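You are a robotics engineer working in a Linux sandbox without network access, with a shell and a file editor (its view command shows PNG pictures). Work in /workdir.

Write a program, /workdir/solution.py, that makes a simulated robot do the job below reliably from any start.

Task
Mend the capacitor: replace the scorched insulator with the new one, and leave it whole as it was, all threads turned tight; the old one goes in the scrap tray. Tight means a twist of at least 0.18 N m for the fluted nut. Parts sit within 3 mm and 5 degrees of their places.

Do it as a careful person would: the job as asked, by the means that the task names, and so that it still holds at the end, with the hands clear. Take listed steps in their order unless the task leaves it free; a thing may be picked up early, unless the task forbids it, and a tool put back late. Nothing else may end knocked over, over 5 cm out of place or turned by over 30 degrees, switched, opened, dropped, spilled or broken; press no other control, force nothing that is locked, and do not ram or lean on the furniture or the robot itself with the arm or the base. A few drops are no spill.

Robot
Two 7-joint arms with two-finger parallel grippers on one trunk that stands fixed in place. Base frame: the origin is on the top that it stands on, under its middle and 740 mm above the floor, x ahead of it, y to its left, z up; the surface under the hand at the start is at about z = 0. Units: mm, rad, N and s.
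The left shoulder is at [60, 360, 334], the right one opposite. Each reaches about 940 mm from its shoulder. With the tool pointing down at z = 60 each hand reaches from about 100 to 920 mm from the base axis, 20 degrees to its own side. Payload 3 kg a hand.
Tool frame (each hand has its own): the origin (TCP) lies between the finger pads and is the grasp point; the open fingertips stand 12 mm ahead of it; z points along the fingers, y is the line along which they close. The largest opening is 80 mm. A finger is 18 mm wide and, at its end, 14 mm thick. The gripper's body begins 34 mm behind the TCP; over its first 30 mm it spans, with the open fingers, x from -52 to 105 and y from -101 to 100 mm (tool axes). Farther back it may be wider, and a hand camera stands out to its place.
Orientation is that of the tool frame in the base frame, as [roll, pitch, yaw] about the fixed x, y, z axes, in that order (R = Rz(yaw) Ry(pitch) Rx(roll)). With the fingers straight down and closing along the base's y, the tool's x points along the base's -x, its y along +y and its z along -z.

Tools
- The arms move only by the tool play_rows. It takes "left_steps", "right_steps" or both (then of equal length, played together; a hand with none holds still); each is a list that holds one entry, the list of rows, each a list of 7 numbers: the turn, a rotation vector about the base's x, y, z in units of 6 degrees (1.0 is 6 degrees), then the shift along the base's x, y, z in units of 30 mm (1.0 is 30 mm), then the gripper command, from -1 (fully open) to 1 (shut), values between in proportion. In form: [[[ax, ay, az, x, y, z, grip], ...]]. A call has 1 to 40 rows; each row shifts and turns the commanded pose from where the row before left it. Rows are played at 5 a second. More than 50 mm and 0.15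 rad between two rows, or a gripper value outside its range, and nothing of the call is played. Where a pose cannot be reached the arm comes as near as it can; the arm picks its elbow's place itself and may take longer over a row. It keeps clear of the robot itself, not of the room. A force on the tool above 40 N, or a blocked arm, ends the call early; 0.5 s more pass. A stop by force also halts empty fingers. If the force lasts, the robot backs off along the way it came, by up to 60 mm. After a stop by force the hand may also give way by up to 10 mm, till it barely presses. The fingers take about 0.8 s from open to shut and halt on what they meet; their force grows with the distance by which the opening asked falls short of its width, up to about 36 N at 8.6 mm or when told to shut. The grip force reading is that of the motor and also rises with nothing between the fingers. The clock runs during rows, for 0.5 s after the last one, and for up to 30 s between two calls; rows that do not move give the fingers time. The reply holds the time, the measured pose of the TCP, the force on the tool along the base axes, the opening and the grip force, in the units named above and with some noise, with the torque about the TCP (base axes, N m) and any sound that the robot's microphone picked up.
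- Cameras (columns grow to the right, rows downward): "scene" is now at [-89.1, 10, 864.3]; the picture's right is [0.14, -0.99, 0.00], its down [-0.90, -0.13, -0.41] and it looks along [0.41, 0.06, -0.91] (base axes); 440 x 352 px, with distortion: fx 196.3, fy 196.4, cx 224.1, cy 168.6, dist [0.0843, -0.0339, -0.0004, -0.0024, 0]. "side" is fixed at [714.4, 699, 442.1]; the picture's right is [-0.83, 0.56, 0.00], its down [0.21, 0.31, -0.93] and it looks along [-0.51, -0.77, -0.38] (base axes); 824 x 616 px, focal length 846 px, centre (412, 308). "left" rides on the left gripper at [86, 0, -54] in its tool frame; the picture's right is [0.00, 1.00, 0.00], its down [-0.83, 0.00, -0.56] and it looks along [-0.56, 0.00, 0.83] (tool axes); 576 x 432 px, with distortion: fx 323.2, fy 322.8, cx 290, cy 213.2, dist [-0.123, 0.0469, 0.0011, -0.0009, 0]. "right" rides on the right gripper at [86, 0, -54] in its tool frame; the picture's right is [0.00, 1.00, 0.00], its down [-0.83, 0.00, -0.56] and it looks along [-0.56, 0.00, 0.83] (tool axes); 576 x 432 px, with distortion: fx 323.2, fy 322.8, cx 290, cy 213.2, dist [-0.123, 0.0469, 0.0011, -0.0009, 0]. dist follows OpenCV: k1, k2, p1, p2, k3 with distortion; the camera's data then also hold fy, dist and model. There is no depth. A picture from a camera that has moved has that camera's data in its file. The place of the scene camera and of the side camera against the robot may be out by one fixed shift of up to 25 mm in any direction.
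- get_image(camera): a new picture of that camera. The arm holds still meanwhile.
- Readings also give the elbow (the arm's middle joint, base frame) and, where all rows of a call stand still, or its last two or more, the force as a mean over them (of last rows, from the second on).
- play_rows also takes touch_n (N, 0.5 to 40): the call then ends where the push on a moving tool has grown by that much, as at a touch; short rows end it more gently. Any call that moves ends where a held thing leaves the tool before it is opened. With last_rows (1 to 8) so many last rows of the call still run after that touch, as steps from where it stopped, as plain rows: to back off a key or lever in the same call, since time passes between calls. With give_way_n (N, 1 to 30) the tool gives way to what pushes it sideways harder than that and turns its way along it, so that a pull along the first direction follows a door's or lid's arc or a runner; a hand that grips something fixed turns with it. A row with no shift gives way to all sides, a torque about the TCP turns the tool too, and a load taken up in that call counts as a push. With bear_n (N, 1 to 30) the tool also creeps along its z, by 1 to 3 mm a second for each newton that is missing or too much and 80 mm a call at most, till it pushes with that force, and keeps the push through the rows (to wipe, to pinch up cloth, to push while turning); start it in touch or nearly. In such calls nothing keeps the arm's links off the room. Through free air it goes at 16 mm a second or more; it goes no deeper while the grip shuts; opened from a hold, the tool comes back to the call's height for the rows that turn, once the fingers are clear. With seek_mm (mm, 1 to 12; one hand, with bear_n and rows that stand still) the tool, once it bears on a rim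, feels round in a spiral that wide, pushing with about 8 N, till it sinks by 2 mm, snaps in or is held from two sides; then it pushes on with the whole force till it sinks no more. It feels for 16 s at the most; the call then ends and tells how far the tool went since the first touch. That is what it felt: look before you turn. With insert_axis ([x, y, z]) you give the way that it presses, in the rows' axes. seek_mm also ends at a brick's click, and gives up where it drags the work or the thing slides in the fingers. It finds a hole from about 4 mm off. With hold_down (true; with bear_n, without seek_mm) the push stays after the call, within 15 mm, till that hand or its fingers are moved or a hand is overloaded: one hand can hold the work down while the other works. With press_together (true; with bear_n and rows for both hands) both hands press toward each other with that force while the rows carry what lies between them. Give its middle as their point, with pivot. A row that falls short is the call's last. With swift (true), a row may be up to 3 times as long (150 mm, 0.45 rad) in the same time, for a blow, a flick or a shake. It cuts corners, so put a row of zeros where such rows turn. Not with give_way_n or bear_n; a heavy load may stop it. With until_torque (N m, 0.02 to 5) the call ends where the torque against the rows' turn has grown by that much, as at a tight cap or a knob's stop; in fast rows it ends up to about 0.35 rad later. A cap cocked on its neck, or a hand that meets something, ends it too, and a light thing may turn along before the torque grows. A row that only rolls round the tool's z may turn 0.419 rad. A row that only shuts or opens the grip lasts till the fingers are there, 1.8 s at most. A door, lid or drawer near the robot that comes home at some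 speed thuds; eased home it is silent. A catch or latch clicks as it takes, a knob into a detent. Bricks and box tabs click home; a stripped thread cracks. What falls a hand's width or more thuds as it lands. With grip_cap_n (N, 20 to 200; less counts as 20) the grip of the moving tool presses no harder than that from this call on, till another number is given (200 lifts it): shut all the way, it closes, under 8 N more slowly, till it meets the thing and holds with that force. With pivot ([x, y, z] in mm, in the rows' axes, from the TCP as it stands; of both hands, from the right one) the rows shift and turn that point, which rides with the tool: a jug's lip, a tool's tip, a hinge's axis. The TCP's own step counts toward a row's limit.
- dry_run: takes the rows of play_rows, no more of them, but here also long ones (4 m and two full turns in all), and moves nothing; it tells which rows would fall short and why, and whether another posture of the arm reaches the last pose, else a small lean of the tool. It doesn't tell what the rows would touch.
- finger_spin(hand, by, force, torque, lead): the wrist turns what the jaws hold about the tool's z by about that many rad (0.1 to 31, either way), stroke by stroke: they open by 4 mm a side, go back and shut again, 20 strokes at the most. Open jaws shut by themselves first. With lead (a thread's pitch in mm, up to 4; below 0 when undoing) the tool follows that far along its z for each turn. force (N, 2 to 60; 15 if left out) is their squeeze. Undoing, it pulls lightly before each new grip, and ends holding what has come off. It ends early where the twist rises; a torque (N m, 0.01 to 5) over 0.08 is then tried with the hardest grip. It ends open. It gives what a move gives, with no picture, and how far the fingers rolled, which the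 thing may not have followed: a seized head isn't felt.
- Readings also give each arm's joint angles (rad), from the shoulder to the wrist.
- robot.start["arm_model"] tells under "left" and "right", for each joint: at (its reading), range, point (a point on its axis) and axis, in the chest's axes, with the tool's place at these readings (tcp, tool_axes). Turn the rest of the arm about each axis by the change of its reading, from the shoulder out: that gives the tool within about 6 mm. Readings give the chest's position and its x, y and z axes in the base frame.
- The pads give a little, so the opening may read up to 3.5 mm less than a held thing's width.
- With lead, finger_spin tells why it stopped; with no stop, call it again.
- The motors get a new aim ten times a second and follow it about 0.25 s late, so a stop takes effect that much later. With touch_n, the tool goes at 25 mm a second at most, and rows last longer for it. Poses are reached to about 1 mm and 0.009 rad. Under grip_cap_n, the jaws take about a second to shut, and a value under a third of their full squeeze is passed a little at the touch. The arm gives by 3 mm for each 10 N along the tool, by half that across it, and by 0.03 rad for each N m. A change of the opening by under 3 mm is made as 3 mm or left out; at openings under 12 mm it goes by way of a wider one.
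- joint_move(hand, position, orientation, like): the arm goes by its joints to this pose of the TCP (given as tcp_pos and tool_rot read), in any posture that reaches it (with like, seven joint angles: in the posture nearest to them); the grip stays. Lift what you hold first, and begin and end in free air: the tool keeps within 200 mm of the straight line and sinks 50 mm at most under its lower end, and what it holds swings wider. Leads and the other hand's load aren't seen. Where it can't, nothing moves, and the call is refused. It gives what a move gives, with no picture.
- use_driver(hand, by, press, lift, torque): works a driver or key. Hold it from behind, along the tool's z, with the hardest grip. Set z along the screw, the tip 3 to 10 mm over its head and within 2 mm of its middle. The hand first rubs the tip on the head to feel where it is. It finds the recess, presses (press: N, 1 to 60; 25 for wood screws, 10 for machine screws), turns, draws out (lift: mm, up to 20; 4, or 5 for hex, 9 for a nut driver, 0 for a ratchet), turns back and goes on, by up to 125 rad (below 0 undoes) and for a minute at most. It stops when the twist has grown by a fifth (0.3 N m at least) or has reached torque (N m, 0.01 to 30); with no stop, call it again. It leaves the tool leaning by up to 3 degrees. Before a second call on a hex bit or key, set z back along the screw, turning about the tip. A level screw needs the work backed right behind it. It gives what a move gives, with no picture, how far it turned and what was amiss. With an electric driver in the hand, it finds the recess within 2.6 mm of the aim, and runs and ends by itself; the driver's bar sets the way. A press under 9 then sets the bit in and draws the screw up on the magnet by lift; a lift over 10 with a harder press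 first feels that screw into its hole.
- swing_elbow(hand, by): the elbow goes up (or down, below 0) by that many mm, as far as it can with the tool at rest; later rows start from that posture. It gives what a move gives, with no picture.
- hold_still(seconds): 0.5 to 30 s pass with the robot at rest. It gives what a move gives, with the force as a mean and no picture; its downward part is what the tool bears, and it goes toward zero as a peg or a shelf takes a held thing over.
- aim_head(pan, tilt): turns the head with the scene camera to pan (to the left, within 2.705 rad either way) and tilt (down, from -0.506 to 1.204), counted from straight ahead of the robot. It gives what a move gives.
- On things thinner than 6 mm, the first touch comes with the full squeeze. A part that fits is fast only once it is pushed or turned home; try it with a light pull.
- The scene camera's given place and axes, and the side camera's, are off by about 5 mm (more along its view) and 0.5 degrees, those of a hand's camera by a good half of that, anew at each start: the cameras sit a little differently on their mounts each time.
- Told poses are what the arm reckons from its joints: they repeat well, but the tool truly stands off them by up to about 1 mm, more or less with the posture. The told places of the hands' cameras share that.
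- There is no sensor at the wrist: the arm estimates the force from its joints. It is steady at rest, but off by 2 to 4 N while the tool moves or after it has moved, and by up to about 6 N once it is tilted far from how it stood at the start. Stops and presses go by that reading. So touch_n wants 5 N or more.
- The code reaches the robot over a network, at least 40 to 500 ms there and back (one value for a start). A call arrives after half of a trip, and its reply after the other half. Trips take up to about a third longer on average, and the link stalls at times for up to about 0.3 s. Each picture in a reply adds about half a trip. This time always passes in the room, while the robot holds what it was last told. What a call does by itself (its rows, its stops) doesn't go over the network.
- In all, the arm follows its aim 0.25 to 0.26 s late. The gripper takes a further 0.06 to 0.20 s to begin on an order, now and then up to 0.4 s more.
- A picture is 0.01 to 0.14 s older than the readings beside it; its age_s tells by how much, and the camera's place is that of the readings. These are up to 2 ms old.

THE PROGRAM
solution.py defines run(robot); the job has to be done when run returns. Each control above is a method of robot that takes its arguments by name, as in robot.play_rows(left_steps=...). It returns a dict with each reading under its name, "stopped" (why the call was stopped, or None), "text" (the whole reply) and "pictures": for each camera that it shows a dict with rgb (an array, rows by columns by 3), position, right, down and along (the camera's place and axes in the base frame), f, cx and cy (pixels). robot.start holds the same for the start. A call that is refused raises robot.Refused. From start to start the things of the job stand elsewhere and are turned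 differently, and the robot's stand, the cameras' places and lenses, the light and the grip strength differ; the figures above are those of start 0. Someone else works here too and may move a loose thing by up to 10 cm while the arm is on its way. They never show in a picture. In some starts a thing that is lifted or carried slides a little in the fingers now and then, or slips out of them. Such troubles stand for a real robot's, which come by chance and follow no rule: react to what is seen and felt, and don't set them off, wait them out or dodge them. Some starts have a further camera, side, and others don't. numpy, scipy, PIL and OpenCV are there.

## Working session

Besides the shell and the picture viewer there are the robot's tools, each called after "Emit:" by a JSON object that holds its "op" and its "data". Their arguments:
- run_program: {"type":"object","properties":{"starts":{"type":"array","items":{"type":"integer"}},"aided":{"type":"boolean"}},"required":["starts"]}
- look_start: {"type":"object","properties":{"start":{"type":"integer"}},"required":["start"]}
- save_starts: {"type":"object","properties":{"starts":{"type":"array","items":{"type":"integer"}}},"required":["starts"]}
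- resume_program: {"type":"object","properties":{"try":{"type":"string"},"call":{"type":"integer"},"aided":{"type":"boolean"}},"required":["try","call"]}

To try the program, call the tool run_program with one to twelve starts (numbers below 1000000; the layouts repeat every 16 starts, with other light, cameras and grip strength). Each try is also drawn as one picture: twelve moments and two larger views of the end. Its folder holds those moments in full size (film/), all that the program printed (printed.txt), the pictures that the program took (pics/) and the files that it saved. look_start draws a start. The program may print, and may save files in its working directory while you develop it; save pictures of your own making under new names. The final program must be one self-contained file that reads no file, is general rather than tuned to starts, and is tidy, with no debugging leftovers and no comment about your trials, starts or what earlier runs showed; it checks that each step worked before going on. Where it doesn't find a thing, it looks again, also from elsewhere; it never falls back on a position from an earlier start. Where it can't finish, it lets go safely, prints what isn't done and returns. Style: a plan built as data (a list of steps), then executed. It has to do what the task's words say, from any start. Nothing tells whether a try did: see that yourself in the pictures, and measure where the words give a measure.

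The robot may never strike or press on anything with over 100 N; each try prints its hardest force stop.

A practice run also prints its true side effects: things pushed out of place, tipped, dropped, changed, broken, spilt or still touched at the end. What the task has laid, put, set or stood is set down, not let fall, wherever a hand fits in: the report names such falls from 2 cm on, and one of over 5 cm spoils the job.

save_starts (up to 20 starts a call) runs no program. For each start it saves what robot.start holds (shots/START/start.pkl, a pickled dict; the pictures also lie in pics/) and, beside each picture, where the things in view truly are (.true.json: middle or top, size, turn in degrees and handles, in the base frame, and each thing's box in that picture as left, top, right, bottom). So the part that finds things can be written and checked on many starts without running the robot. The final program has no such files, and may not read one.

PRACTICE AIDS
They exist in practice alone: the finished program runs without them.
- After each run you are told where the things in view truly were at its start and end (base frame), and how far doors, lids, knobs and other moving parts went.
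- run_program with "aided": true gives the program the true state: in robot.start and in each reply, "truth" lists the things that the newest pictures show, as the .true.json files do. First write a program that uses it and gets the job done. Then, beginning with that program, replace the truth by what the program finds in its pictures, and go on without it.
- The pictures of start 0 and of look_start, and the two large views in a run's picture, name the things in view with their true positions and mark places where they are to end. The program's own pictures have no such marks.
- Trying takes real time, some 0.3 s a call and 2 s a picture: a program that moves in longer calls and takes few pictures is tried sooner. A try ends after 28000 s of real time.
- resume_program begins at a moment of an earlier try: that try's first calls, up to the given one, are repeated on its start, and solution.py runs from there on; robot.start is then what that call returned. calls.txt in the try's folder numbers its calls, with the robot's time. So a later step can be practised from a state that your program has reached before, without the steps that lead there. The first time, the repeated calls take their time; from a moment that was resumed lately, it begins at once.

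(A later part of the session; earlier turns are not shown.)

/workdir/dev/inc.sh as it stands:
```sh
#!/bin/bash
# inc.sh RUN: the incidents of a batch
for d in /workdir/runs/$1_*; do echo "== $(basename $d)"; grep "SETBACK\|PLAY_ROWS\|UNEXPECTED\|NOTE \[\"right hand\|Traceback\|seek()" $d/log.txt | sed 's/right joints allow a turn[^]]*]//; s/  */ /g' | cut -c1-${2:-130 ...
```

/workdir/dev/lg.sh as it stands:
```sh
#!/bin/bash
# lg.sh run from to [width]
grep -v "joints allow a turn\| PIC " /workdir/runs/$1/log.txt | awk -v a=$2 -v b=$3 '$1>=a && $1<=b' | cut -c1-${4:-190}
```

Emit:
{"op": "run_program", "data": {"starts": [16,18,19,22,23,24,26,27,28,31,21,20], "aided": true}}

```text
start 16: the program ran to its end; ended at 1047 s after 635 calls; force stops 0; side effects: none; picture: runs/028_start16/film.png
truly, at the start (base frame, mm): capacitor chassis middle [302.0, 158.0, 46.0], turned -61.0 degrees; stand-off middle [278.0, 202.0, 28.0], turned -61.0 degrees; stand-off middle [326.0, 114.0, 28.0], turned -61.0 degrees; lower plate middle [302.0, 158.0, 45.0], turned -61.0 degrees; new insulator middle [202.0, -71.0, 25.0], turned -80.0 degrees; terminal plate middle [302.0, 158.0, 72.0], turned -61.0 degrees; clamp bridge middle [302.0, 158.0, 64.0], turned -61.0 degrees; fluted nut middle [278.0, 202.0, 76.0], turned -61.0 degrees; fluted nut middle [326.0, 114.0, 76.0], turned -61.0 degrees; scorched insulator middle [302.0, 158.0, 50.0], turned -61.0 degrees; scrap top [357.0, -118.0, 4.0], turned -91.0 degrees; leaflet middle [570.0, 94.0, 133.0], turned -85.0 degrees; spares carton middle [650.0, 650.0, 85.0], turned -93.0 degrees; plate rest middle [240.0, 400.0, 11.0], turned -90.0 degrees
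truly, at the end (base frame, mm): capacitor chassis middle [301.0, 157.0, 46.0], turned -62.0 degrees; stand-off middle [278.0, 201.0, 28.0], turned -62.0 degrees; stand-off middle [324.0, 112.0, 28.0], turned -62.0 degrees; lower plate middle [301.0, 157.0, 45.0], turned -63.0 degrees; new insulator middle [301.0, 157.0, 50.0], turned -63.0 degrees; terminal plate middle [302.0, 157.0, 72.0], turned -63.0 degrees; clamp bridge middle [301.0, 158.0, 64.0], turned -62.0 degrees; fluted nut middle [278.0, 201.0, 76.0], turned -109.0 degrees; fluted nut middle [324.0, 112.0, 76.0], turned -75.0 degrees; scorched insulator middle [357.0, -121.0, 7.0], turned -91.0 degrees; scrap top [357.0, -119.0, 4.0], turned -91.0 degrees; leaflet middle [570.0, 94.0, 133.0], turned -85.0 degrees; insulator rest middle [202.0, -71.0, 11.0], turned -80.0 degrees; scrap tray middle [357.0, -119.0, 18.0], turned -91.0 degrees; plate rest middle [240.0, 400.0, 11.0], turned -90.0 degrees
The capacitor is mended and the scorched insulator lies in the scrap tray.
calls 635 clock 1047 real 1524

start 18: the program ran to its end; ended at 578 s after 452 calls; force stops 0; side effects: none; picture: runs/028_start18/film.png
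truly, at the start (base frame, mm): capacitor chassis middle [275.0, 159.0, 46.0], turned -32.0 degrees; stand-off middle [232.0, 185.0, 28.0], turned -32.0 degrees; stand-off middle [317.0, 133.0, 28.0], turned -32.0 degrees; new insulator middle [133.0, -87.0, 25.0], turned -75.0 degrees; terminal plate middle [275.0, 159.0, 72.0], turned -32.0 degrees; clamp bridge middle [275.0, 159.0, 64.0], turned -32.0 degrees; fluted nut middle [232.0, 185.0, 76.0], turned -32.0 degrees; fluted nut middle [317.0, 133.0, 76.0], turned -32.0 degrees; scorched insulator middle [275.0, 159.0, 50.0], turned -32.0 degrees; leaflet middle [585.0, 149.0, 133.0], turned -103.0 degrees; spares carton middle [650.0, 650.0, 85.0], turned -93.0 degrees; scrap tray middle [314.0, -101.0, 18.0], turned -113.0 degrees; plate rest middle [240.0, 400.0, 11.0], turned -90.0 degrees
truly, at the end (base frame, mm): capacitor chassis middle [274.0, 157.0, 46.0], turned -32.0 degrees; stand-off middle [232.0, 184.0, 28.0], turned -32.0 degrees; stand-off middle [316.0, 130.0, 28.0], turned -32.0 degrees; lower plate middle [274.0, 157.0, 45.0], turned -32.0 degrees; new insulator middle [250.0, 94.0, 14.0], turned 161.0 degrees; terminal plate middle [344.0, 259.0, 19.0], turned -24.0 degrees; clamp bridge middle [223.0, -71.0, 5.0], turned -129.0 degrees; fluted nut middle [193.0, 50.0, 7.0], turned -16.0 degrees; fluted nut middle [-12.0, 68.0, 7.0], turned 142.0 degrees; scorched insulator middle [317.0, -100.0, 7.0], turned -113.0 degrees; scrap top [316.0, -101.0, 4.0], turned -113.0 degrees; scrap tray middle [316.0, -101.0, 18.0], turned -113.0 degrees; leaflet middle [585.0, 149.0, 133.0], turned -103.0 degrees; insulator rest middle [133.0, -87.0, 11.0], turned -75.0 degrees
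put on new insulator: the new insulator slipped out of the fingers
put on new insulator: the new insulator slipped out of the fingers
put on new insulator: the hand has no way to grip the new insulator
put on new insulator: the hand has no way to grip the new insulator
put on new insulator: the hand has no way to grip the new insulator
put on new insulator: the hand has no way to grip the new insulator
put on new insulator: the hand has no way to grip the new insulator
put on new insulator: the hand has no way to grip the new insulator
Not done: put on new insulator; put on terminal plate; put on clamp bridge; put on first nut; screw tight first nut; put on second nut; screw tight second nut; put back capacitor; inspect capacitor; withdraw
calls 452 clock 578 real 863

start 19: the program ran to its end; ended at 1036 s after 696 calls; force stops 0; side effects: none; picture: runs/028_start19/film.png
truly, at the start (base frame, mm): capacitor chassis middle [182.0, 147.0, 46.0], turned -83.0 degrees; stand-off middle [176.0, 196.0, 28.0], turned -83.0 degrees; stand-off middle [188.0, 97.0, 28.0], turned -83.0 degrees; new insulator middle [192.0, -78.0, 25.0], turned -68.0 degrees; terminal plate middle [182.0, 147.0, 72.0], turned -83.0 degrees; clamp bridge middle [182.0, 147.0, 64.0], turned -83.0 degrees; fluted nut middle [176.0, 196.0, 76.0], turned -83.0 degrees; fluted nut middle [188.0, 97.0, 76.0], turned -83.0 degrees; scorched insulator middle [182.0, 147.0, 50.0], turned -83.0 degrees; scrap top [366.0, -123.0, 4.0], turned -87.0 degrees; leaflet middle [466.0, 252.0, 133.0], turned -80.0 degrees; plate rest middle [240.0, 400.0, 11.0], turned -90.0 degrees; scrap tray middle [366.0, -123.0, 18.0], turned -87.0 degrees
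truly, at the end (base frame, mm): capacitor chassis middle [185.0, 144.0, 46.0], turned -82.0 degrees; stand-off middle [178.0, 194.0, 28.0], turned -82.0 degrees; stand-off middle [191.0, 95.0, 28.0], turned -82.0 degrees; new insulator middle [185.0, 145.0, 50.0], turned -82.0 degrees; terminal plate middle [185.0, 144.0, 72.0], turned -82.0 degrees; clamp bridge middle [184.0, 145.0, 64.0], turned -82.0 degrees; fluted nut middle [178.0, 194.0, 76.0], turned -54.0 degrees; fluted nut middle [191.0, 95.0, 76.0], turned -151.0 degrees; scorched insulator middle [367.0, -127.0, 7.0], turned -88.0 degrees; scrap top [367.0, -123.0, 4.0], turned -87.0 degrees; insulator rest middle [192.0, -78.0, 11.0], turned -68.0 degrees; leaflet middle [466.0, 252.0, 133.0], turned -80.0 degrees; scrap tray middle [367.0, -123.0, 18.0], turned -87.0 degrees; plate rest middle [240.0, 400.0, 11.0], turned -90.0 degrees
put on second nut: the second nut slipped out of the fingers
The capacitor is mended and the scorched insulator lies in the scrap tray.
calls 696 clock 1036 real 1516

start 22: the program ran to its end; ended at 993 s after 689 calls; force stops 0; side effects: none; picture: runs/028_start22/film.png
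truly, at the start (base frame, mm): capacitor chassis middle [223.0, 245.0, 46.0], turned -70.0 degrees; stand-off middle [206.0, 291.0, 28.0], turned -70.0 degrees; stand-off middle [241.0, 198.0, 28.0], turned -70.0 degrees; lower plate middle [223.0, 245.0, 45.0], turned -70.0 degrees; new insulator middle [251.0, -47.0, 25.0], turned -92.0 degrees; terminal plate middle [223.0, 245.0, 72.0], turned -70.0 degrees; clamp bridge middle [223.0, 245.0, 64.0], turned -70.0 degrees; fluted nut middle [206.0, 291.0, 76.0], turned -70.0 degrees; fluted nut middle [241.0, 198.0, 76.0], turned -70.0 degrees; scorched insulator middle [223.0, 245.0, 50.0], turned -70.0 degrees; scrap top [433.0, -38.0, 4.0], turned -70.0 degrees; leaflet middle [510.0, 359.0, 133.0], turned -95.0 degrees; scrap tray middle [433.0, -38.0, 18.0], turned -70.0 degrees; plate rest middle [240.0, 500.0, 11.0], turned -90.0 degrees; spares carton middle [650.0, 750.0, 85.0], turned -93.0 degrees
truly, at the end (base frame, mm): capacitor chassis middle [227.0, 240.0, 46.0], turned -70.0 degrees; stand-off middle [210.0, 287.0, 28.0], turned -70.0 degrees; stand-off middle [245.0, 193.0, 28.0], turned -70.0 degrees; lower plate middle [228.0, 240.0, 45.0], turned -70.0 degrees; new insulator middle [228.0, 240.0, 50.0], turned -70.0 degrees; terminal plate middle [228.0, 240.0, 72.0], turned -70.0 degrees; clamp bridge middle [228.0, 241.0, 64.0], turned -70.0 degrees; fluted nut middle [210.0, 287.0, 76.0], turned -165.0 degrees; fluted nut middle [245.0, 193.0, 76.0], turned -52.0 degrees; scorched insulator middle [435.0, -38.0, 7.0], turned -70.0 degrees; scrap top [433.0, -37.0, 4.0], turned -71.0 degrees; leaflet middle [510.0, 359.0, 133.0], turned -95.0 degrees; insulator rest middle [251.0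, -47.0, 11.0], turned -92.0 degrees; plate rest middle [240.0, 500.0, 11.0], turned -90.0 degrees; scrap tray middle [433.0, -37.0, 18.0], turned -71.0 degrees
The capacitor is mended and the scorched insulator lies in the scrap tray.
calls 689 clock 993 real 1528

start 23: the program ran to its end; ended at 1130 s after 726 calls; force stops 0; side effects: none; picture: runs/028_start23/film.png
truly, at the start (base frame, mm): capacitor chassis middle [173.0, 149.0, 46.0], turned -78.0 degrees; stand-off middle [162.0, 198.0, 28.0], turned -78.0 degrees; stand-off middle [183.0, 100.0, 28.0], turned -78.0 degrees; lower plate middle [173.0, 149.0, 45.0], turned -78.0 degrees; new insulator middle [344.0, -193.0, 25.0], turned -62.0 degrees; terminal plate middle [173.0, 149.0, 72.0], turned -78.0 degrees; clamp bridge middle [173.0, 149.0, 64.0], turned -78.0 degrees; fluted nut middle [162.0, 198.0, 76.0], turned -78.0 degrees; fluted nut middle [183.0, 100.0, 76.0], turned -78.0 degrees; scorched insulator middle [173.0, 149.0, 50.0], turned -78.0 degrees; scrap top [359.0, 50.0, 4.0], turned -86.0 degrees; leaflet middle [574.0, 105.0, 133.0], turned -95.0 degrees; spares carton middle [650.0, 600.0, 85.0], turned -93.0 degrees; scrap tray middle [359.0, 50.0, 18.0], turned -86.0 degrees; insulator rest middle [344.0, -193.0, 11.0], turned -62.0 degrees; plate rest middle [240.0, 350.0, 11.0], turned -90.0 degrees
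truly, at the end (base frame, mm): capacitor chassis middle [175.0, 145.0, 46.0], turned -79.0 degrees; stand-off middle [166.0, 194.0, 28.0], turned -79.0 degrees; stand-off middle [185.0, 96.0, 28.0], turned -79.0 degrees; lower plate middle [175.0, 145.0, 45.0], turned -80.0 degrees; new insulator middle [175.0, 146.0, 50.0], turned -79.0 degrees; terminal plate middle [176.0, 146.0, 72.0], turned -80.0 degrees; clamp bridge middle [176.0, 146.0, 64.0], turned -79.0 degrees; fluted nut middle [166.0, 194.0, 76.0], turned -151.0 degrees; fluted nut middle [185.0, 96.0, 76.0], turned -125.0 degrees; scorched insulator middle [358.0, 49.0, 7.0], turned -86.0 degrees; scrap top [358.0, 50.0, 4.0], turned -86.0 degrees; scrap tray middle [358.0, 50.0, 18.0], turned -86.0 degrees; plate rest middle [240.0, 350.0, 11.0], turned -90.0 degrees
put on second nut: the right arm was stopped: out of reach
The capacitor is mended and the scorched insulator lies in the scrap tray.
calls 726 clock 1130 real 1747

start 24: the program ran to its end; ended at 1030 s after 663 calls; force stops 0; side effects: none; picture: runs/028_start24/film.png
truly, at the start (base frame, mm): capacitor chassis middle [283.0, 87.0, 46.0], turned -67.0 degrees; stand-off middle [264.0, 133.0, 28.0], turned -67.0 degrees; stand-off middle [302.0, 41.0, 28.0], turned -67.0 degrees; new insulator middle [110.0, -142.0, 25.0], turned -111.0 degrees; terminal plate middle [283.0, 87.0, 72.0], turned -67.0 degrees; clamp bridge middle [283.0, 87.0, 64.0], turned -67.0 degrees; fluted nut middle [264.0, 133.0, 76.0], turned -67.0 degrees; fluted nut middle [302.0, 41.0, 76.0], turned -67.0 degrees; scorched insulator middle [283.0, 87.0, 50.0], turned -67.0 degrees; scrap top [397.0, -231.0, 4.0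], turned -109.0 degrees; leaflet middle [531.0, 149.0, 133.0], turned -91.0 degrees; scrap tray middle [397.0, -231.0, 18.0], turned -109.0 degrees
truly, at the end (base frame, mm): capacitor chassis middle [281.0, 85.0, 46.0], turned -69.0 degrees; stand-off middle [264.0, 131.0, 28.0], turned -69.0 degrees; stand-off middle [300.0, 38.0, 28.0], turned -69.0 degrees; new insulator middle [282.0, 84.0, 50.0], turned -69.0 degrees; terminal plate middle [281.0, 84.0, 72.0], turned -69.0 degrees; clamp bridge middle [281.0, 86.0, 64.0], turned -69.0 degrees; fluted nut middle [263.0, 131.0, 76.0], turned -120.0 degrees; fluted nut middle [300.0, 38.0, 76.0], turned 138.0 degrees; scorched insulator middle [395.0, -228.0, 7.0], turned -108.0 degrees; scrap top [394.0, -230.0, 4.0], turned -108.0 degrees; leaflet middle [532.0, 150.0, 133.0], turned -91.0 degrees; plate rest middle [240.0, 300.0, 11.0], turned -90.0 degrees; insulator rest middle [111.0, -142.0, 11.0], turned -111.0 degrees; scrap tray middle [394.0, -230.0, 18.0], turned -108.0 degrees
The capacitor is mended and the scorched insulator lies in the scrap tray.
calls 663 clock 1030 real 1487

start 26: the program ran to its end; ended at 1174 s after 703 calls; force stops 0; side effects: none; picture: runs/028_start26/film.png
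truly, at the start (base frame, mm): capacitor chassis middle [225.0, 221.0, 46.0], turned -90.0 degrees; stand-off middle [225.0, 271.0, 28.0], turned -90.0 degrees; stand-off middle [224.0, 171.0, 28.0], turned -90.0 degrees; lower plate middle [225.0, 221.0, 45.0], turned -90.0 degrees; new insulator middle [125.0, -9.0, 25.0], turned -82.0 degrees; terminal plate middle [225.0, 221.0, 72.0], turned -90.0 degrees; clamp bridge middle [225.0, 221.0, 64.0], turned -90.0 degrees; fluted nut middle [225.0, 271.0, 76.0], turned -90.0 degrees; fluted nut middle [224.0, 171.0, 76.0], turned -90.0 degrees; scorched insulator middle [225.0, 221.0, 50.0], turned -90.0 degrees; scrap top [386.0, 3.0, 4.0], turned -95.0 degrees; leaflet middle [569.0, 211.0, 133.0], turned -92.0 degrees; scrap tray middle [386.0, 3.0, 18.0], turned -95.0 degrees; plate rest middle [240.0, 500.0, 11.0], turned -90.0 degrees; spares carton middle [650.0, 750.0, 85.0], turned -93.0 degrees
truly, at the end (base frame, mm): capacitor chassis middle [227.0, 219.0, 46.0], turned -90.0 degrees; stand-off middle [227.0, 269.0, 28.0], turned -90.0 degrees; stand-off middle [227.0, 169.0, 28.0], turned -90.0 degrees; lower plate middle [227.0, 219.0, 45.0], turned -90.0 degrees; new insulator middle [228.0, 218.0, 50.0], turned -91.0 degrees; terminal plate middle [228.0, 218.0, 72.0], turned -90.0 degrees; clamp bridge middle [227.0, 218.0, 64.0], turned -91.0 degrees; fluted nut middle [227.0, 269.0, 76.0], turned 167.0 degrees; fluted nut middle [227.0, 169.0, 76.0], turned -124.0 degrees; scorched insulator middle [386.0, 2.0, 7.0], turned -96.0 degrees; scrap top [386.0, 4.0, 4.0], turned -95.0 degrees; insulator rest middle [125.0, -9.0, 11.0], turned -82.0 degrees; scrap tray middle [386.0, 4.0,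 18.0], turned -95.0 degrees; leaflet middle [569.0, 211.0, 133.0], turned -92.0 degrees
The capacitor is mended and the scorched insulator lies in the scrap tray.
calls 703 clock 1173 real 1736

start 27: the program ran to its end; ended at 1310 s after 669 calls; force stops 0; side effects: none; picture: runs/028_start27/film.png
truly, at the start (base frame, mm): capacitor chassis middle [233.0, 265.0, 46.0], turned -109.0 degrees; stand-off middle [250.0, 312.0, 28.0], turned -109.0 degrees; stand-off middle [217.0, 218.0, 28.0], turned -109.0 degrees; lower plate middle [233.0, 265.0, 45.0], turned -109.0 degrees; new insulator middle [155.0, -14.0, 25.0], turned -87.0 degrees; terminal plate middle [233.0, 265.0, 72.0], turned -109.0 degrees; clamp bridge middle [233.0, 265.0, 64.0], turned -109.0 degrees; fluted nut middle [250.0, 312.0, 76.0], turned -109.0 degrees; fluted nut middle [217.0, 218.0, 76.0], turned -109.0 degrees; scorched insulator middle [233.0, 265.0, 50.0], turned -109.0 degrees; scrap top [299.0, -68.0, 4.0], turned -107.0 degrees; leaflet middle [577.0, 166.0, 133.0], turned -80.0 degrees; plate rest middle [240.0, 500.0, 11.0], turned -90.0 degrees; scrap tray middle [299.0, -68.0, 18.0], turned -107.0 degrees
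truly, at the end (base frame, mm): capacitor chassis middle [251.0, 254.0, 46.0], turned -108.0 degrees; stand-off middle [267.0, 302.0, 28.0], turned -108.0 degrees; stand-off middle [236.0, 207.0, 28.0], turned -108.0 degrees; new insulator middle [252.0, 255.0, 50.0], turned 72.0 degrees; terminal plate middle [252.0, 255.0, 72.0], turned -108.0 degrees; clamp bridge middle [252.0, 255.0, 64.0], turned -109.0 degrees; fluted nut middle [267.0, 302.0, 76.0], turned -55.0 degrees; fluted nut middle [236.0, 207.0, 76.0], turned 147.0 degrees; scorched insulator middle [300.0, -69.0, 7.0], turned -107.0 degrees; scrap top [301.0, -69.0, 4.0], turned -107.0 degrees; insulator rest middle [155.0, -14.0, 11.0], turned -87.0 degrees; leaflet middle [577.0, 166.0, 133.0], turned -80.0 degrees; plate rest middle [240.0, 500.0, 11.0], turned -90.0 degrees; scrap tray middle [301.0, -69.0, 18.0], turned -107.0 degrees
take off clamp bridge: the right arm was stopped: out of reach
The capacitor is mended and the scorched insulator lies in the scrap tray.
calls 669 clock 1310 real 1803

start 28: the program ran to its end; ended at 1054 s after 679 calls; force stops 0; side effects: none; picture: runs/028_start28/film.png
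truly, at the start (base frame, mm): capacitor chassis middle [218.0, 224.0, 46.0], turned -102.0 degrees; stand-off middle [229.0, 273.0, 28.0], turned -102.0 degrees; stand-off middle [207.0, 175.0, 28.0], turned -102.0 degrees; new insulator middle [253.0, -39.0, 25.0], turned -85.0 degrees; terminal plate middle [218.0, 224.0, 72.0], turned -102.0 degrees; clamp bridge middle [218.0, 224.0, 64.0], turned -102.0 degrees; fluted nut middle [229.0, 273.0, 76.0], turned -102.0 degrees; fluted nut middle [207.0, 175.0, 76.0], turned -102.0 degrees; scorched insulator middle [218.0, 224.0, 50.0], turned -102.0 degrees; scrap top [370.0, -70.0, 4.0], turned -90.0 degrees; leaflet middle [567.0, 106.0, 133.0], turned -81.0 degrees; plate rest middle [240.0, 450.0, 11.0], turned -90.0 degrees; scrap tray middle [370.0, -70.0, 18.0], turned -90.0 degrees
truly, at the end (base frame, mm): capacitor chassis middle [222.0, 220.0, 46.0], turned -102.0 degrees; stand-off middle [233.0, 269.0, 28.0], turned -103.0 degrees; stand-off middle [211.0, 171.0, 28.0], turned -103.0 degrees; new insulator middle [222.0, 220.0, 50.0], turned 78.0 degrees; terminal plate middle [222.0, 221.0, 72.0], turned -103.0 degrees; clamp bridge middle [222.0, 221.0, 64.0], turned -103.0 degrees; fluted nut middle [233.0, 269.0, 76.0], turned -103.0 degrees; fluted nut middle [211.0, 171.0, 76.0], turned -17.0 degrees; scorched insulator middle [371.0, -72.0, 7.0], turned -89.0 degrees; scrap top [372.0, -70.0, 4.0], turned -90.0 degrees; insulator rest middle [253.0, -39.0, 11.0], turned -85.0 degrees; plate rest middle [240.0, 450.0, 11.0], turned -90.0 degrees; leaflet middle [567.0, 106.0, 133.0], turned -81.0 degrees; scrap tray middle [372.0, -70.0, 18.0], turned -90.0 degrees
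The capacitor is mended and the scorched insulator lies in the scrap tray.
calls 679 clock 1054 real 1537

start 31: the program ran to its end; ended at 1020 s after 697 calls; force stops 1, the hardest at 40 N; side effects: none; picture: runs/028_start31/film.png
truly, at the start (base frame, mm): capacitor chassis middle [121.0, 203.0, 46.0], turned -158.0 degrees; stand-off middle [167.0, 222.0, 28.0], turned -158.0 degrees; stand-off middle [75.0, 184.0, 28.0], turned -158.0 degrees; new insulator middle [174.0, -77.0, 25.0], turned -79.0 degrees; terminal plate middle [121.0, 203.0, 72.0], turned -158.0 degrees; clamp bridge middle [121.0, 203.0, 64.0], turned -158.0 degrees; fluted nut middle [167.0, 222.0, 76.0], turned -158.0 degrees; fluted nut middle [75.0, 184.0, 76.0], turned -158.0 degrees; scorched insulator middle [121.0, 203.0, 50.0], turned -158.0 degrees; scrap top [325.0, -104.0, 4.0], turned -103.0 degrees; leaflet middle [511.0, 267.0, 133.0], turned -87.0 degrees; plate rest middle [190.0, 450.0, 11.0], turned -90.0 degrees; spares carton middle [600.0, 700.0, 85.0], turned -93.0 degrees
truly, at the end (base frame, mm): capacitor chassis middle [124.0, 199.0, 46.0], turned -155.0 degrees; stand-off middle [169.0, 220.0, 28.0], turned -155.0 degrees; stand-off middle [78.0, 179.0, 28.0], turned -155.0 degrees; new insulator middle [124.0, 200.0, 50.0], turned -155.0 degrees; terminal plate middle [124.0, 200.0, 72.0], turned -156.0 degrees; clamp bridge middle [124.0, 200.0, 64.0], turned -155.0 degrees; fluted nut middle [169.0, 220.0, 76.0], turned -132.0 degrees; fluted nut middle [78.0, 178.0, 76.0], turned 177.0 degrees; scorched insulator middle [326.0, -105.0, 7.0], turned 77.0 degrees; scrap top [325.0, -104.0, 4.0], turned -103.0 degrees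; insulator rest middle [174.0, -77.0, 11.0], turned -79.0 degrees; leaflet middle [511.0, 267.0, 133.0], turned -87.0 degrees; plate rest middle [190.0, 450.0, 11.0], turned -90.0 degrees
screw tight second nut: the right arm was stopped: out of reach
The capacitor is mended and the scorched insulator lies in the scrap tray.
calls 697 clock 1020 real 1525

start 21: the program ran to its end; ended at 1137 s after 695 calls; force stops 0; side effects: none; picture: runs/028_start21/film.png
truly, at the start (base frame, mm): capacitor chassis middle [191.0, 124.0, 46.0], turned -88.0 degrees; stand-off middle [192.0, 74.0, 28.0], turned -88.0 degrees; lower plate middle [191.0, 124.0, 45.0], turned -88.0 degrees; new insulator middle [250.0, -95.0, 25.0], turned -102.0 degrees; terminal plate middle [191.0, 124.0, 72.0], turned -88.0 degrees; clamp bridge middle [191.0, 124.0, 64.0], turned -88.0 degrees; fluted nut middle [189.0, 173.0, 76.0], turned -88.0 degrees; fluted nut middle [192.0, 74.0, 76.0], turned -88.0 degrees; scorched insulator middle [191.0, 124.0, 50.0], turned -88.0 degrees; scrap top [475.0, -114.0, 4.0], turned -93.0 degrees; leaflet middle [447.0, 254.0, 133.0], turned -88.0 degrees; scrap tray middle [475.0, -114.0, 18.0], turned -93.0 degrees; spares carton middle [650.0, 650.0, 85.0], turned -93.0 degrees; plate rest middle [240.0, 400.0, 11.0], turned -90.0 degrees; insulator rest middle [250.0, -95.0, 11.0], turned -102.0 degrees
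truly, at the end (base frame, mm): capacitor chassis middle [190.0, 122.0, 46.0], turned -89.0 degrees; stand-off middle [191.0, 72.0, 28.0], turned -89.0 degrees; new insulator middle [189.0, 121.0, 50.0], turned -89.0 degrees; terminal plate middle [190.0, 122.0, 72.0], turned -89.0 degrees; clamp bridge middle [190.0, 122.0, 64.0], turned -89.0 degrees; fluted nut middle [189.0, 172.0, 76.0], turned -166.0 degrees; fluted nut middle [191.0, 72.0, 76.0], turned -132.0 degrees; scorched insulator middle [479.0, -116.0, 7.0], turned -93.0 degrees; scrap top [479.0, -114.0, 4.0], turned -93.0 degrees; insulator rest middle [250.0, -95.0, 11.0], turned -102.0 degrees; leaflet middle [447.0, 254.0, 133.0], turned -88.0 degrees
The capacitor is mended and the scorched insulator lies in the scrap tray.
calls 695 clock 1137 real 1614

start 20: the program ran to its end; ended at 1332 s after 735 calls; force stops 0; side effects: none; picture: runs/028_start20/film.png
truly, at the start (base frame, mm): capacitor chassis middle [276.0, 180.0, 46.0], turned -72.0 degrees; stand-off middle [260.0, 228.0, 28.0], turned -72.0 degrees; stand-off middle [291.0, 133.0, 28.0], turned -72.0 degrees; new insulator middle [243.0, -64.0, 25.0], turned -107.0 degrees; terminal plate middle [276.0, 180.0, 72.0], turned -72.0 degrees; clamp bridge middle [276.0, 180.0, 64.0], turned -72.0 degrees; fluted nut middle [260.0, 228.0, 76.0], turned -72.0 degrees; fluted nut middle [291.0, 133.0, 76.0], turned -72.0 degrees; scorched insulator middle [276.0, 180.0, 50.0], turned -72.0 degrees; scrap top [430.0, -145.0, 4.0], turned -82.0 degrees; leaflet middle [545.0, 242.0, 133.0], turned -79.0 degrees; scrap tray middle [430.0, -145.0, 18.0], turned -82.0 degrees; spares carton middle [650.0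, 650.0, 85.0], turned -93.0 degrees; plate rest middle [240.0, 400.0, 11.0], turned -90.0 degrees; insulator rest middle [243.0, -64.0, 11.0], turned -107.0 degrees
truly, at the end (base frame, mm): capacitor chassis middle [276.0, 180.0, 46.0], turned -72.0 degrees; stand-off middle [260.0, 227.0, 28.0], turned -72.0 degrees; stand-off middle [291.0, 132.0, 28.0], turned -72.0 degrees; new insulator middle [277.0, 180.0, 50.0], turned -72.0 degrees; terminal plate middle [276.0, 180.0, 72.0], turned -72.0 degrees; clamp bridge middle [276.0, 181.0, 64.0], turned -72.0 degrees; fluted nut middle [260.0, 227.0, 76.0], turned -102.0 degrees; fluted nut middle [291.0, 132.0, 76.0], turned -127.0 degrees; scorched insulator middle [431.0, -147.0, 7.0], turned -80.0 degrees; scrap top [431.0, -145.0, 4.0], turned -81.0 degrees; leaflet middle [545.0, 242.0, 133.0], turned -79.0 degrees; insulator rest middle [243.0, -64.0, 11.0], turned -107.0 degrees; plate rest middle [240.0, 400.0, 11.0], turned -90.0 degrees
take off clamp bridge: the clamp bridge slipped out of the fingers
take off terminal plate: the terminal plate slipped out of the fingers
put on clamp bridge: the clamp bridge slipped out of the fingers
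The capacitor is mended and the scorched insulator lies in the scrap tray.
calls 735 clock 1331 real 1705
```

```bash
cd /workdir; dev/inc.sh 028 150 12; bash dev/lg.sh 028_start18 318 400 170 | grep -v "settle\|choose\|JOINT\|dry:" | cut -c1-170 | head -70
```

```text
== 028_start16
== 028_start18
 357 478.3 PLAY_ROWS {} ["", 'stopped in row 22 (right hand): the held thing left the tool; the commanded pose is now the measured one'] [274.2, 150.6
 358 479.7 SETBACK the new insulator slipped out of the fingers
 363 483.0 UNEXPECTED new insulator [170.0, 51.0, 12.0] yaw 166.0 tilt 9 was [240. 55. 139.]
 363 483.0 UNEXPECTED fluted nut [196.0, 79.0, 8.0] yaw -80.0 tilt 9 was [128. 110. 7.]
 363 483.0 UNEXPECTED fluted nut [-12.0, 68.0, 7.0] yaw 142.0 tilt 0 was [196. 79. 8.]
 404 533.9 UNEXPECTED new insulator [171.0, 51.0, 37.0] yaw 166.0 tilt 9 was [170. 51. 12.]
 409 541.1 UNEXPECTED new insulator [323.0, 250.0, 143.0] yaw 148.0 tilt 13 was [171. 51. 37.]
 412 543.6 PLAY_ROWS {} ["", 'stopped in row 7 (right hand): the held thing left the tool; the commanded pose is now the measured one'] [258.5, 164.7,
 413 545.0 SETBACK the new insulator slipped out of the fingers
 418 548.5 UNEXPECTED new insulator [250.0, 94.0, 14.0] yaw 161.0 tilt 14 was [323. 250. 143.]
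 418 548.5 UNEXPECTED clamp bridge [223.0, -71.0, 5.0] yaw -129.0 tilt 0 was [236. 7. 5.]
 418 548.5 UNEXPECTED fluted nut [193.0, 50.0, 7.0] yaw -16.0 tilt 0 was [-12. 68. 7.]
== 028_start19
 548 801.2 PLAY_ROWS {'touch_n': 12} ["", 'stopped in row 6 (right hand): the held thing left the tool; the commanded pose is now the measured one'] [
 549 802.5 SETBACK the second nut slipped out of the fingers
== 028_start20
 228 427.8 PLAY_ROWS {'touch_n': 12} ["", 'stopped in row 6 (right hand): the held thing left the tool; the commanded pose is now the measured one'] [
 229 429.3 SETBACK the clamp bridge slipped out of the fingers
 292 535.2 PLAY_ROWS {'touch_n': 8.0} ["", 'stopped in row 5 (right hand): the held thing left the tool; the commanded pose is now the measured one'] 
 293 536.6 SETBACK the terminal plate slipped out of the fingers
 314 571.3 UNEXPECTED terminal plate [108.0, 189.0, 19.0] yaw -98.0 tilt 0 was [141. 136. 19.]
 461 799.7 PLAY_ROWS {'touch_n': 12} ["", 'stopped in row 6 (right hand): the held thing left the tool; the commanded pose is now the measured one'] [
 462 801.2 SETBACK the clamp bridge slipped out of the fingers
== 028_start21
 545 881.3 UNEXPECTED fluted nut [39.0, 72.0, 7.0] yaw 8.0 tilt 0 was [191. 73. 83.]
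== 028_start22
== 028_start23
 577 865.8 NOTE ["right hand out of reach, approached as far as the arm can: row 13 (row 13: the arm would meet the robot's body; short by 7.0 mm and 
 578 866.9 SETBACK the right arm was stopped: out of reach
== 028_start24
 466 675.7 PLAY_ROWS {'bear_n': 8, 'seek_mm': 5} ["", 'the right tool went since the first touch: [-0.6, 2.7, -15.0]', 'stopped in row 3 (right hand):
 466 675.7 seek() -> None at [299.6 38.0 90.4 1.952 -0.007 0.002]
== 028_start26
== 028_start27
 257 502.8 NOTE ["right hand out of reach, approached as far as the arm can: row 2 (row 2: the arm would meet the robot's body; short by 5.0 mm and 0.
 257 502.8 SETBACK the right arm was stopped: out of reach
== 028_start28
== 028_start31
 563 805.6 PLAY_ROWS {'touch_n': 6.5} ["", 'stops so far: 1, the hardest at 40 N', 'stopped in row 8 (right hand): the force on the tool passed its li
 565 810.6 PLAY_ROWS {'bear_n': 8, 'seek_mm': 5} ["", 'the right tool went since the first touch: [-0.4, -1.2, -14.3]', 'stops so far: 1, the hardest 
 565 810.6 seek() -> None at [86.9 139.5 90.4 3.711 0.007 0.000]
 604 861.6 NOTE ["right hand out of reach, approached as far as the arm can: row 2 (row 2: the arm would meet the robot's body; short by 1.0 mm and 0.
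 604 861.6 SETBACK the right arm was stopped: out of reach
 318  433.1   feel(50.70,pace=4,force=12) -> False at [126.9 -66.7 50.0 1.833 -0.000 0.001] F [-1.4, 0.3, -1.0]
 319  433.1  check_hold(view) -> True 0.90[-20.6 0.3 -4.0 -3.141 0.001 0.000] hold [-20.6 0.3 -4.0 -3.141 0.001 0.000] TRUE d=[-0.   0.3] dz=-1 dyaw=0 tilt=0
 319  433.1  lay_aside(new insulator)
 320  433.1   set_down([468.8 -180.6 12.0 1.938 0.001 0.000],0.00)
 323  438.6    travel([468.8 -180.6 42.0 1.938 0.001 0.000]) -> None at [468.7 -179.6 55.7 1.940 0.002 0.002] q [0.63, 0.32, -0.18, 2.55, 0.19, 0.28, -1.66]
 324  438.6    check_hold(view) -> True 0.94[-20.6 0.3 -4.0 -3.141 0.002 0.001] hold [-20.6 0.3 -4.0 -3.141 0.002 0.001] TRUE d=[-0.1  0. ] dz=0 dyaw=0 tilt=0
 325  441.0    feel(19.02) -> False at [468.6 -179.3 17.4 1.938 0.002 0.002] F [-1.3, -0.3, -0.9]
 326  442.8    feel(3.02,pace=1.50,force=6.50) -> True at [469.0 -179.7 13.0 1.938 0.002 0.000] F [-1.7, -0.3, 0.3]
 326  442.8    touch_down(12.02) -> 0.98 
 329  446.1    feel(32.03,force=12) -> False at [469.4 -179.1 32.0 1.938 0.002 0.002] F [-1.0, -0.2, -0.5]
 330  447.5  approach(new insulator)
 335  451.4   travel([475.6 -198.3 106.7 1.940]) -> None at [475.5 -197.4 106.3 1.940 0.002 0.002] q [0.64, 0.16, -0.25, 2.58, 0.1, 0.41, -1.63]
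 336  451.4   recognise(new insulator,(view)) -> True 0.98[477.4 -197.5 -0.2 -1.198] TRUE d=[ 0.4 -0.5] dz=-1 dyaw=-1 tilt=0
 338  455.8   feel(51.70) -> False at [477.6 -196.8 50.9 1.947 0.002 0.002] F [-1.2, 1.0, 1.2]
 339  455.8   recognise(new insulator,(view)) -> True 0.98[477.1 -196.9 -0.2 -1.199] TRUE d=[0.1 0.1] dz=-1 dyaw=-1 tilt=0
 343  460.3   feel(17.70) -> False at [477.6 -197.1 16.5 1.939 0.002 0.002] F [-0.8, -0.1, 0.8]
 344  461.6   feel(11.70,pace=2) -> False at [477.7 -197.1 12.9 1.938 0.002 -0.002] F [0.1, -1.8, 3.7]
 345  462.9  feel(2.70,pace=1.50,force=6.50) -> True at [478.2 -196.9 13.0 1.940 0.002 0.002] F [-1.7, 0.0, 1.6]
 345  462.9  touch_down(11.70) -> 1.30 
 347  465.5  lift_off(new insulator)
 347  465.5   take_up(new insulator) -> None hold [-0.3 0.0 -13.4 -3.142 0.002 0.000] w 53.2 f 42.1
 348  467.5   feel(38.80,pace=4,force=12) -> False at [477.9 -196.1 38.1 1.948 0.002 0.004] F [-0.9, 0.2, -1.0]
 349  467.5  check_hold(view) -> True 0.98[-0.6 0.2 -13.4 -3.146 0.003 0.001] hold [-0.6 0.2 -13.4 -3.146 0.003 0.001] TRUE d=[-0.1  0.2] dz=-1 dyaw=-1 tilt=0
 349  467.5 lower_onto_studs(new insulator)
 349  467.5  sight_past_load(capacitor)
 353  473.0   travel([239.9 54.9 150.0 2.575]) -> None at [240.1 55.5 150.1 2.577 -0.002 0.000] q [1.03, 0.05, 0.13, 2.56, -0.01, 0.53, -1.41]
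 354  473.0   recognise(capacitor,(view)) -> True 0.93[275.4 157.1 0.1 2.571] TRUE d=[1.4 0.1] dz=0 dyaw=-1 tilt=0
 358  479.7  SETBACK the new insulator slipped out of the fingers
 358  479.7 recover()
 359  480.9  track_down(new insulator)
 362  483.0   travel([228.8 153.1 220.0 -0.048]) -> None at [228.6 153.5 220.0 -0.046 0.005 -0.002] q [1.45, 0.13, -0.2, 2.22, 0.04, 0.8, 1.27]
 363  483.0   UNEXPECTED new insulator [170.0, 51.0, 12.0] yaw 166.0 tilt 9 was [240.  55. 139.]
 363  483.0   UNEXPECTED fluted nut [196.0, 79.0, 8.0] yaw -80.0 tilt 9 was [128. 110.   7.]
 363  483.0   UNEXPECTED fluted nut [-12.0, 68.0, 7.0] yaw 142.0 tilt 0 was [196.  79.   8.]
 363  483.0   LOST TRUTH new insulator [([170.0, 51.0, 12.0], 166.0, 9)]
 366  487.7   travel([294.5 111.1 220.0 2.052]) -> None at [294.9 111.3 219.8 2.055 0.002 -0.002] q [1.19, 0.09, -0.08, 2.27, 0.01, 0.78, -0.95]
 367  487.7   LOST TRUTH new insulator [([170.0, 51.0, 12.0], 166.0, 9)]
 370  492.2   travel([298.2 188.7 220.0 4.136]) -> None at [297.8 188.8 220.2 4.140 -0.003 0.002] q [1.13, 0.28, 0.04, 2.0, -0.01, 0.87, -2.97]
 371  492.2   LOST TRUTH new insulator [([170.0, 51.0, 12.0], 166.0, 9)]
 371  492.2   recognise(capacitor,(view,view,view)) -> True 0.84[274.4 157.2 -0.6 2.573] TRUE d=[0.4 0.2] dz=-1 dyaw=-1 tilt=0
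 371  492.2   recognise(new insulator,(view,view,view),reach=170) -> False 0.52[170.2 52.8 11.7 -3.405] 0.50[169.0 51.7 5.5 -3.409] TRUE d=[103.7 100. ] dz=99 dyaw=-7 til
 371  492.2   survey(new insulator)
 374  497.8    travel([315.6 131.7 400.0 2.210]) -> None at [315.5 131.7 401.4 2.208 -0.000 -0.002] q [1.12, -0.02, -0.03, 1.92, -0.0, 1.25, -1.12]
 375  497.8    LOST TRUTH new insulator [([170.0, 51.0, 12.0], 166.0, 9)]
 378  501.7    travel([356.1 -166.9 400.0 1.810]) -> None at [356.3 -167.1 400.4 1.810 -0.004 -0.002] q [0.91, -0.68, -0.27, 2.5, -0.17, 1.3, -1.07]
 379  501.7    LOST TRUTH new insulator [([170.0, 51.0, 12.0], 166.0, 9)]
 382  505.5    travel([379.1 -83.8 400.0 0.410]) -> None at [379.2 -83.7 400.9 0.409 0.004 0.002] q [0.66, -0.43, 0.04, 2.33, 0.02, 1.24, 0.29]
 383  505.5    LOST TRUTH new insulator [([170.0, 51.0, 12.0], 166.0, 9)]
 386  508.6    travel([294.6 91.5 400.0 -0.290]) -> None at [294.1 91.6 400.6 -0.285 0.005 -0.000] q [0.69, -0.17, 0.38, 2.07, 0.07, 1.23, 1.32]
 387  508.6    LOST TRUTH new insulator [([170.0, 51.0, 12.0], 166.0, 9)]
 387  508.6    recognise(new insulator,(view,view,view,view),reach=420) -> True 0.63[170.9 52.1 7.2 -0.260] 0.62[171.0 52.2 11.1 -0.254] TRUE d=[0.9 1.1] dz=-2 dyaw=-1 ti
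 387  508.6 fetch(new insulator)
 387  508.6  approach(new insulator)
 392  518.3   travel([156.4 55.9 113.9 -0.260]) -> None at [156.4 56.2 113.7 -0.262 -0.000 0.004] q [1.3, 0.09, 0.04, 2.64, -0.01, 0.4, 1.61]
 393  518.3   recognise(new insulator,(view)) -> True 0.65[169.7 51.8 12.9 -3.391] 0.65[170.1 51.8 8.1 -3.381] TRUE d=[-0.3  0.8] dz=3 dyaw=-0 tilt=9
 395  522.7   feel(64.62) -> False at [155.4 55.1 64.6 -0.253 -0.001 0.002] F [-0.5, 0.1, 0.4]
 396  522.7   recognise(new insulator,(view)) -> True 0.65[169.5 52.2 13.3 -3.393] 0.50[164.4 52.5 12.6 -3.374] TRUE d=[-0.5  1.2] dz=4 dyaw=-0 tilt=9
 398  526.1   feel(30.98) -> False at [154.7 56.1 31.3 -0.253 -0.001 0.004] F [-0.6, -0.1, 0.5]
 399  527.5   feel(24.98,pace=2) -> False at [154.7 55.8 24.8 -0.253 -0.001 0.004] F [-0.5, 0.4, 0.8]
 400  529.5  feel(15.98,pace=1.50,force=6.50) -> False at [155.1 56.1 15.6 -0.253 -0.001 0.004] F [-0.3, 0.7, -0.9]
 400  529.5  touch_down(24.98) -> -9.38 
```

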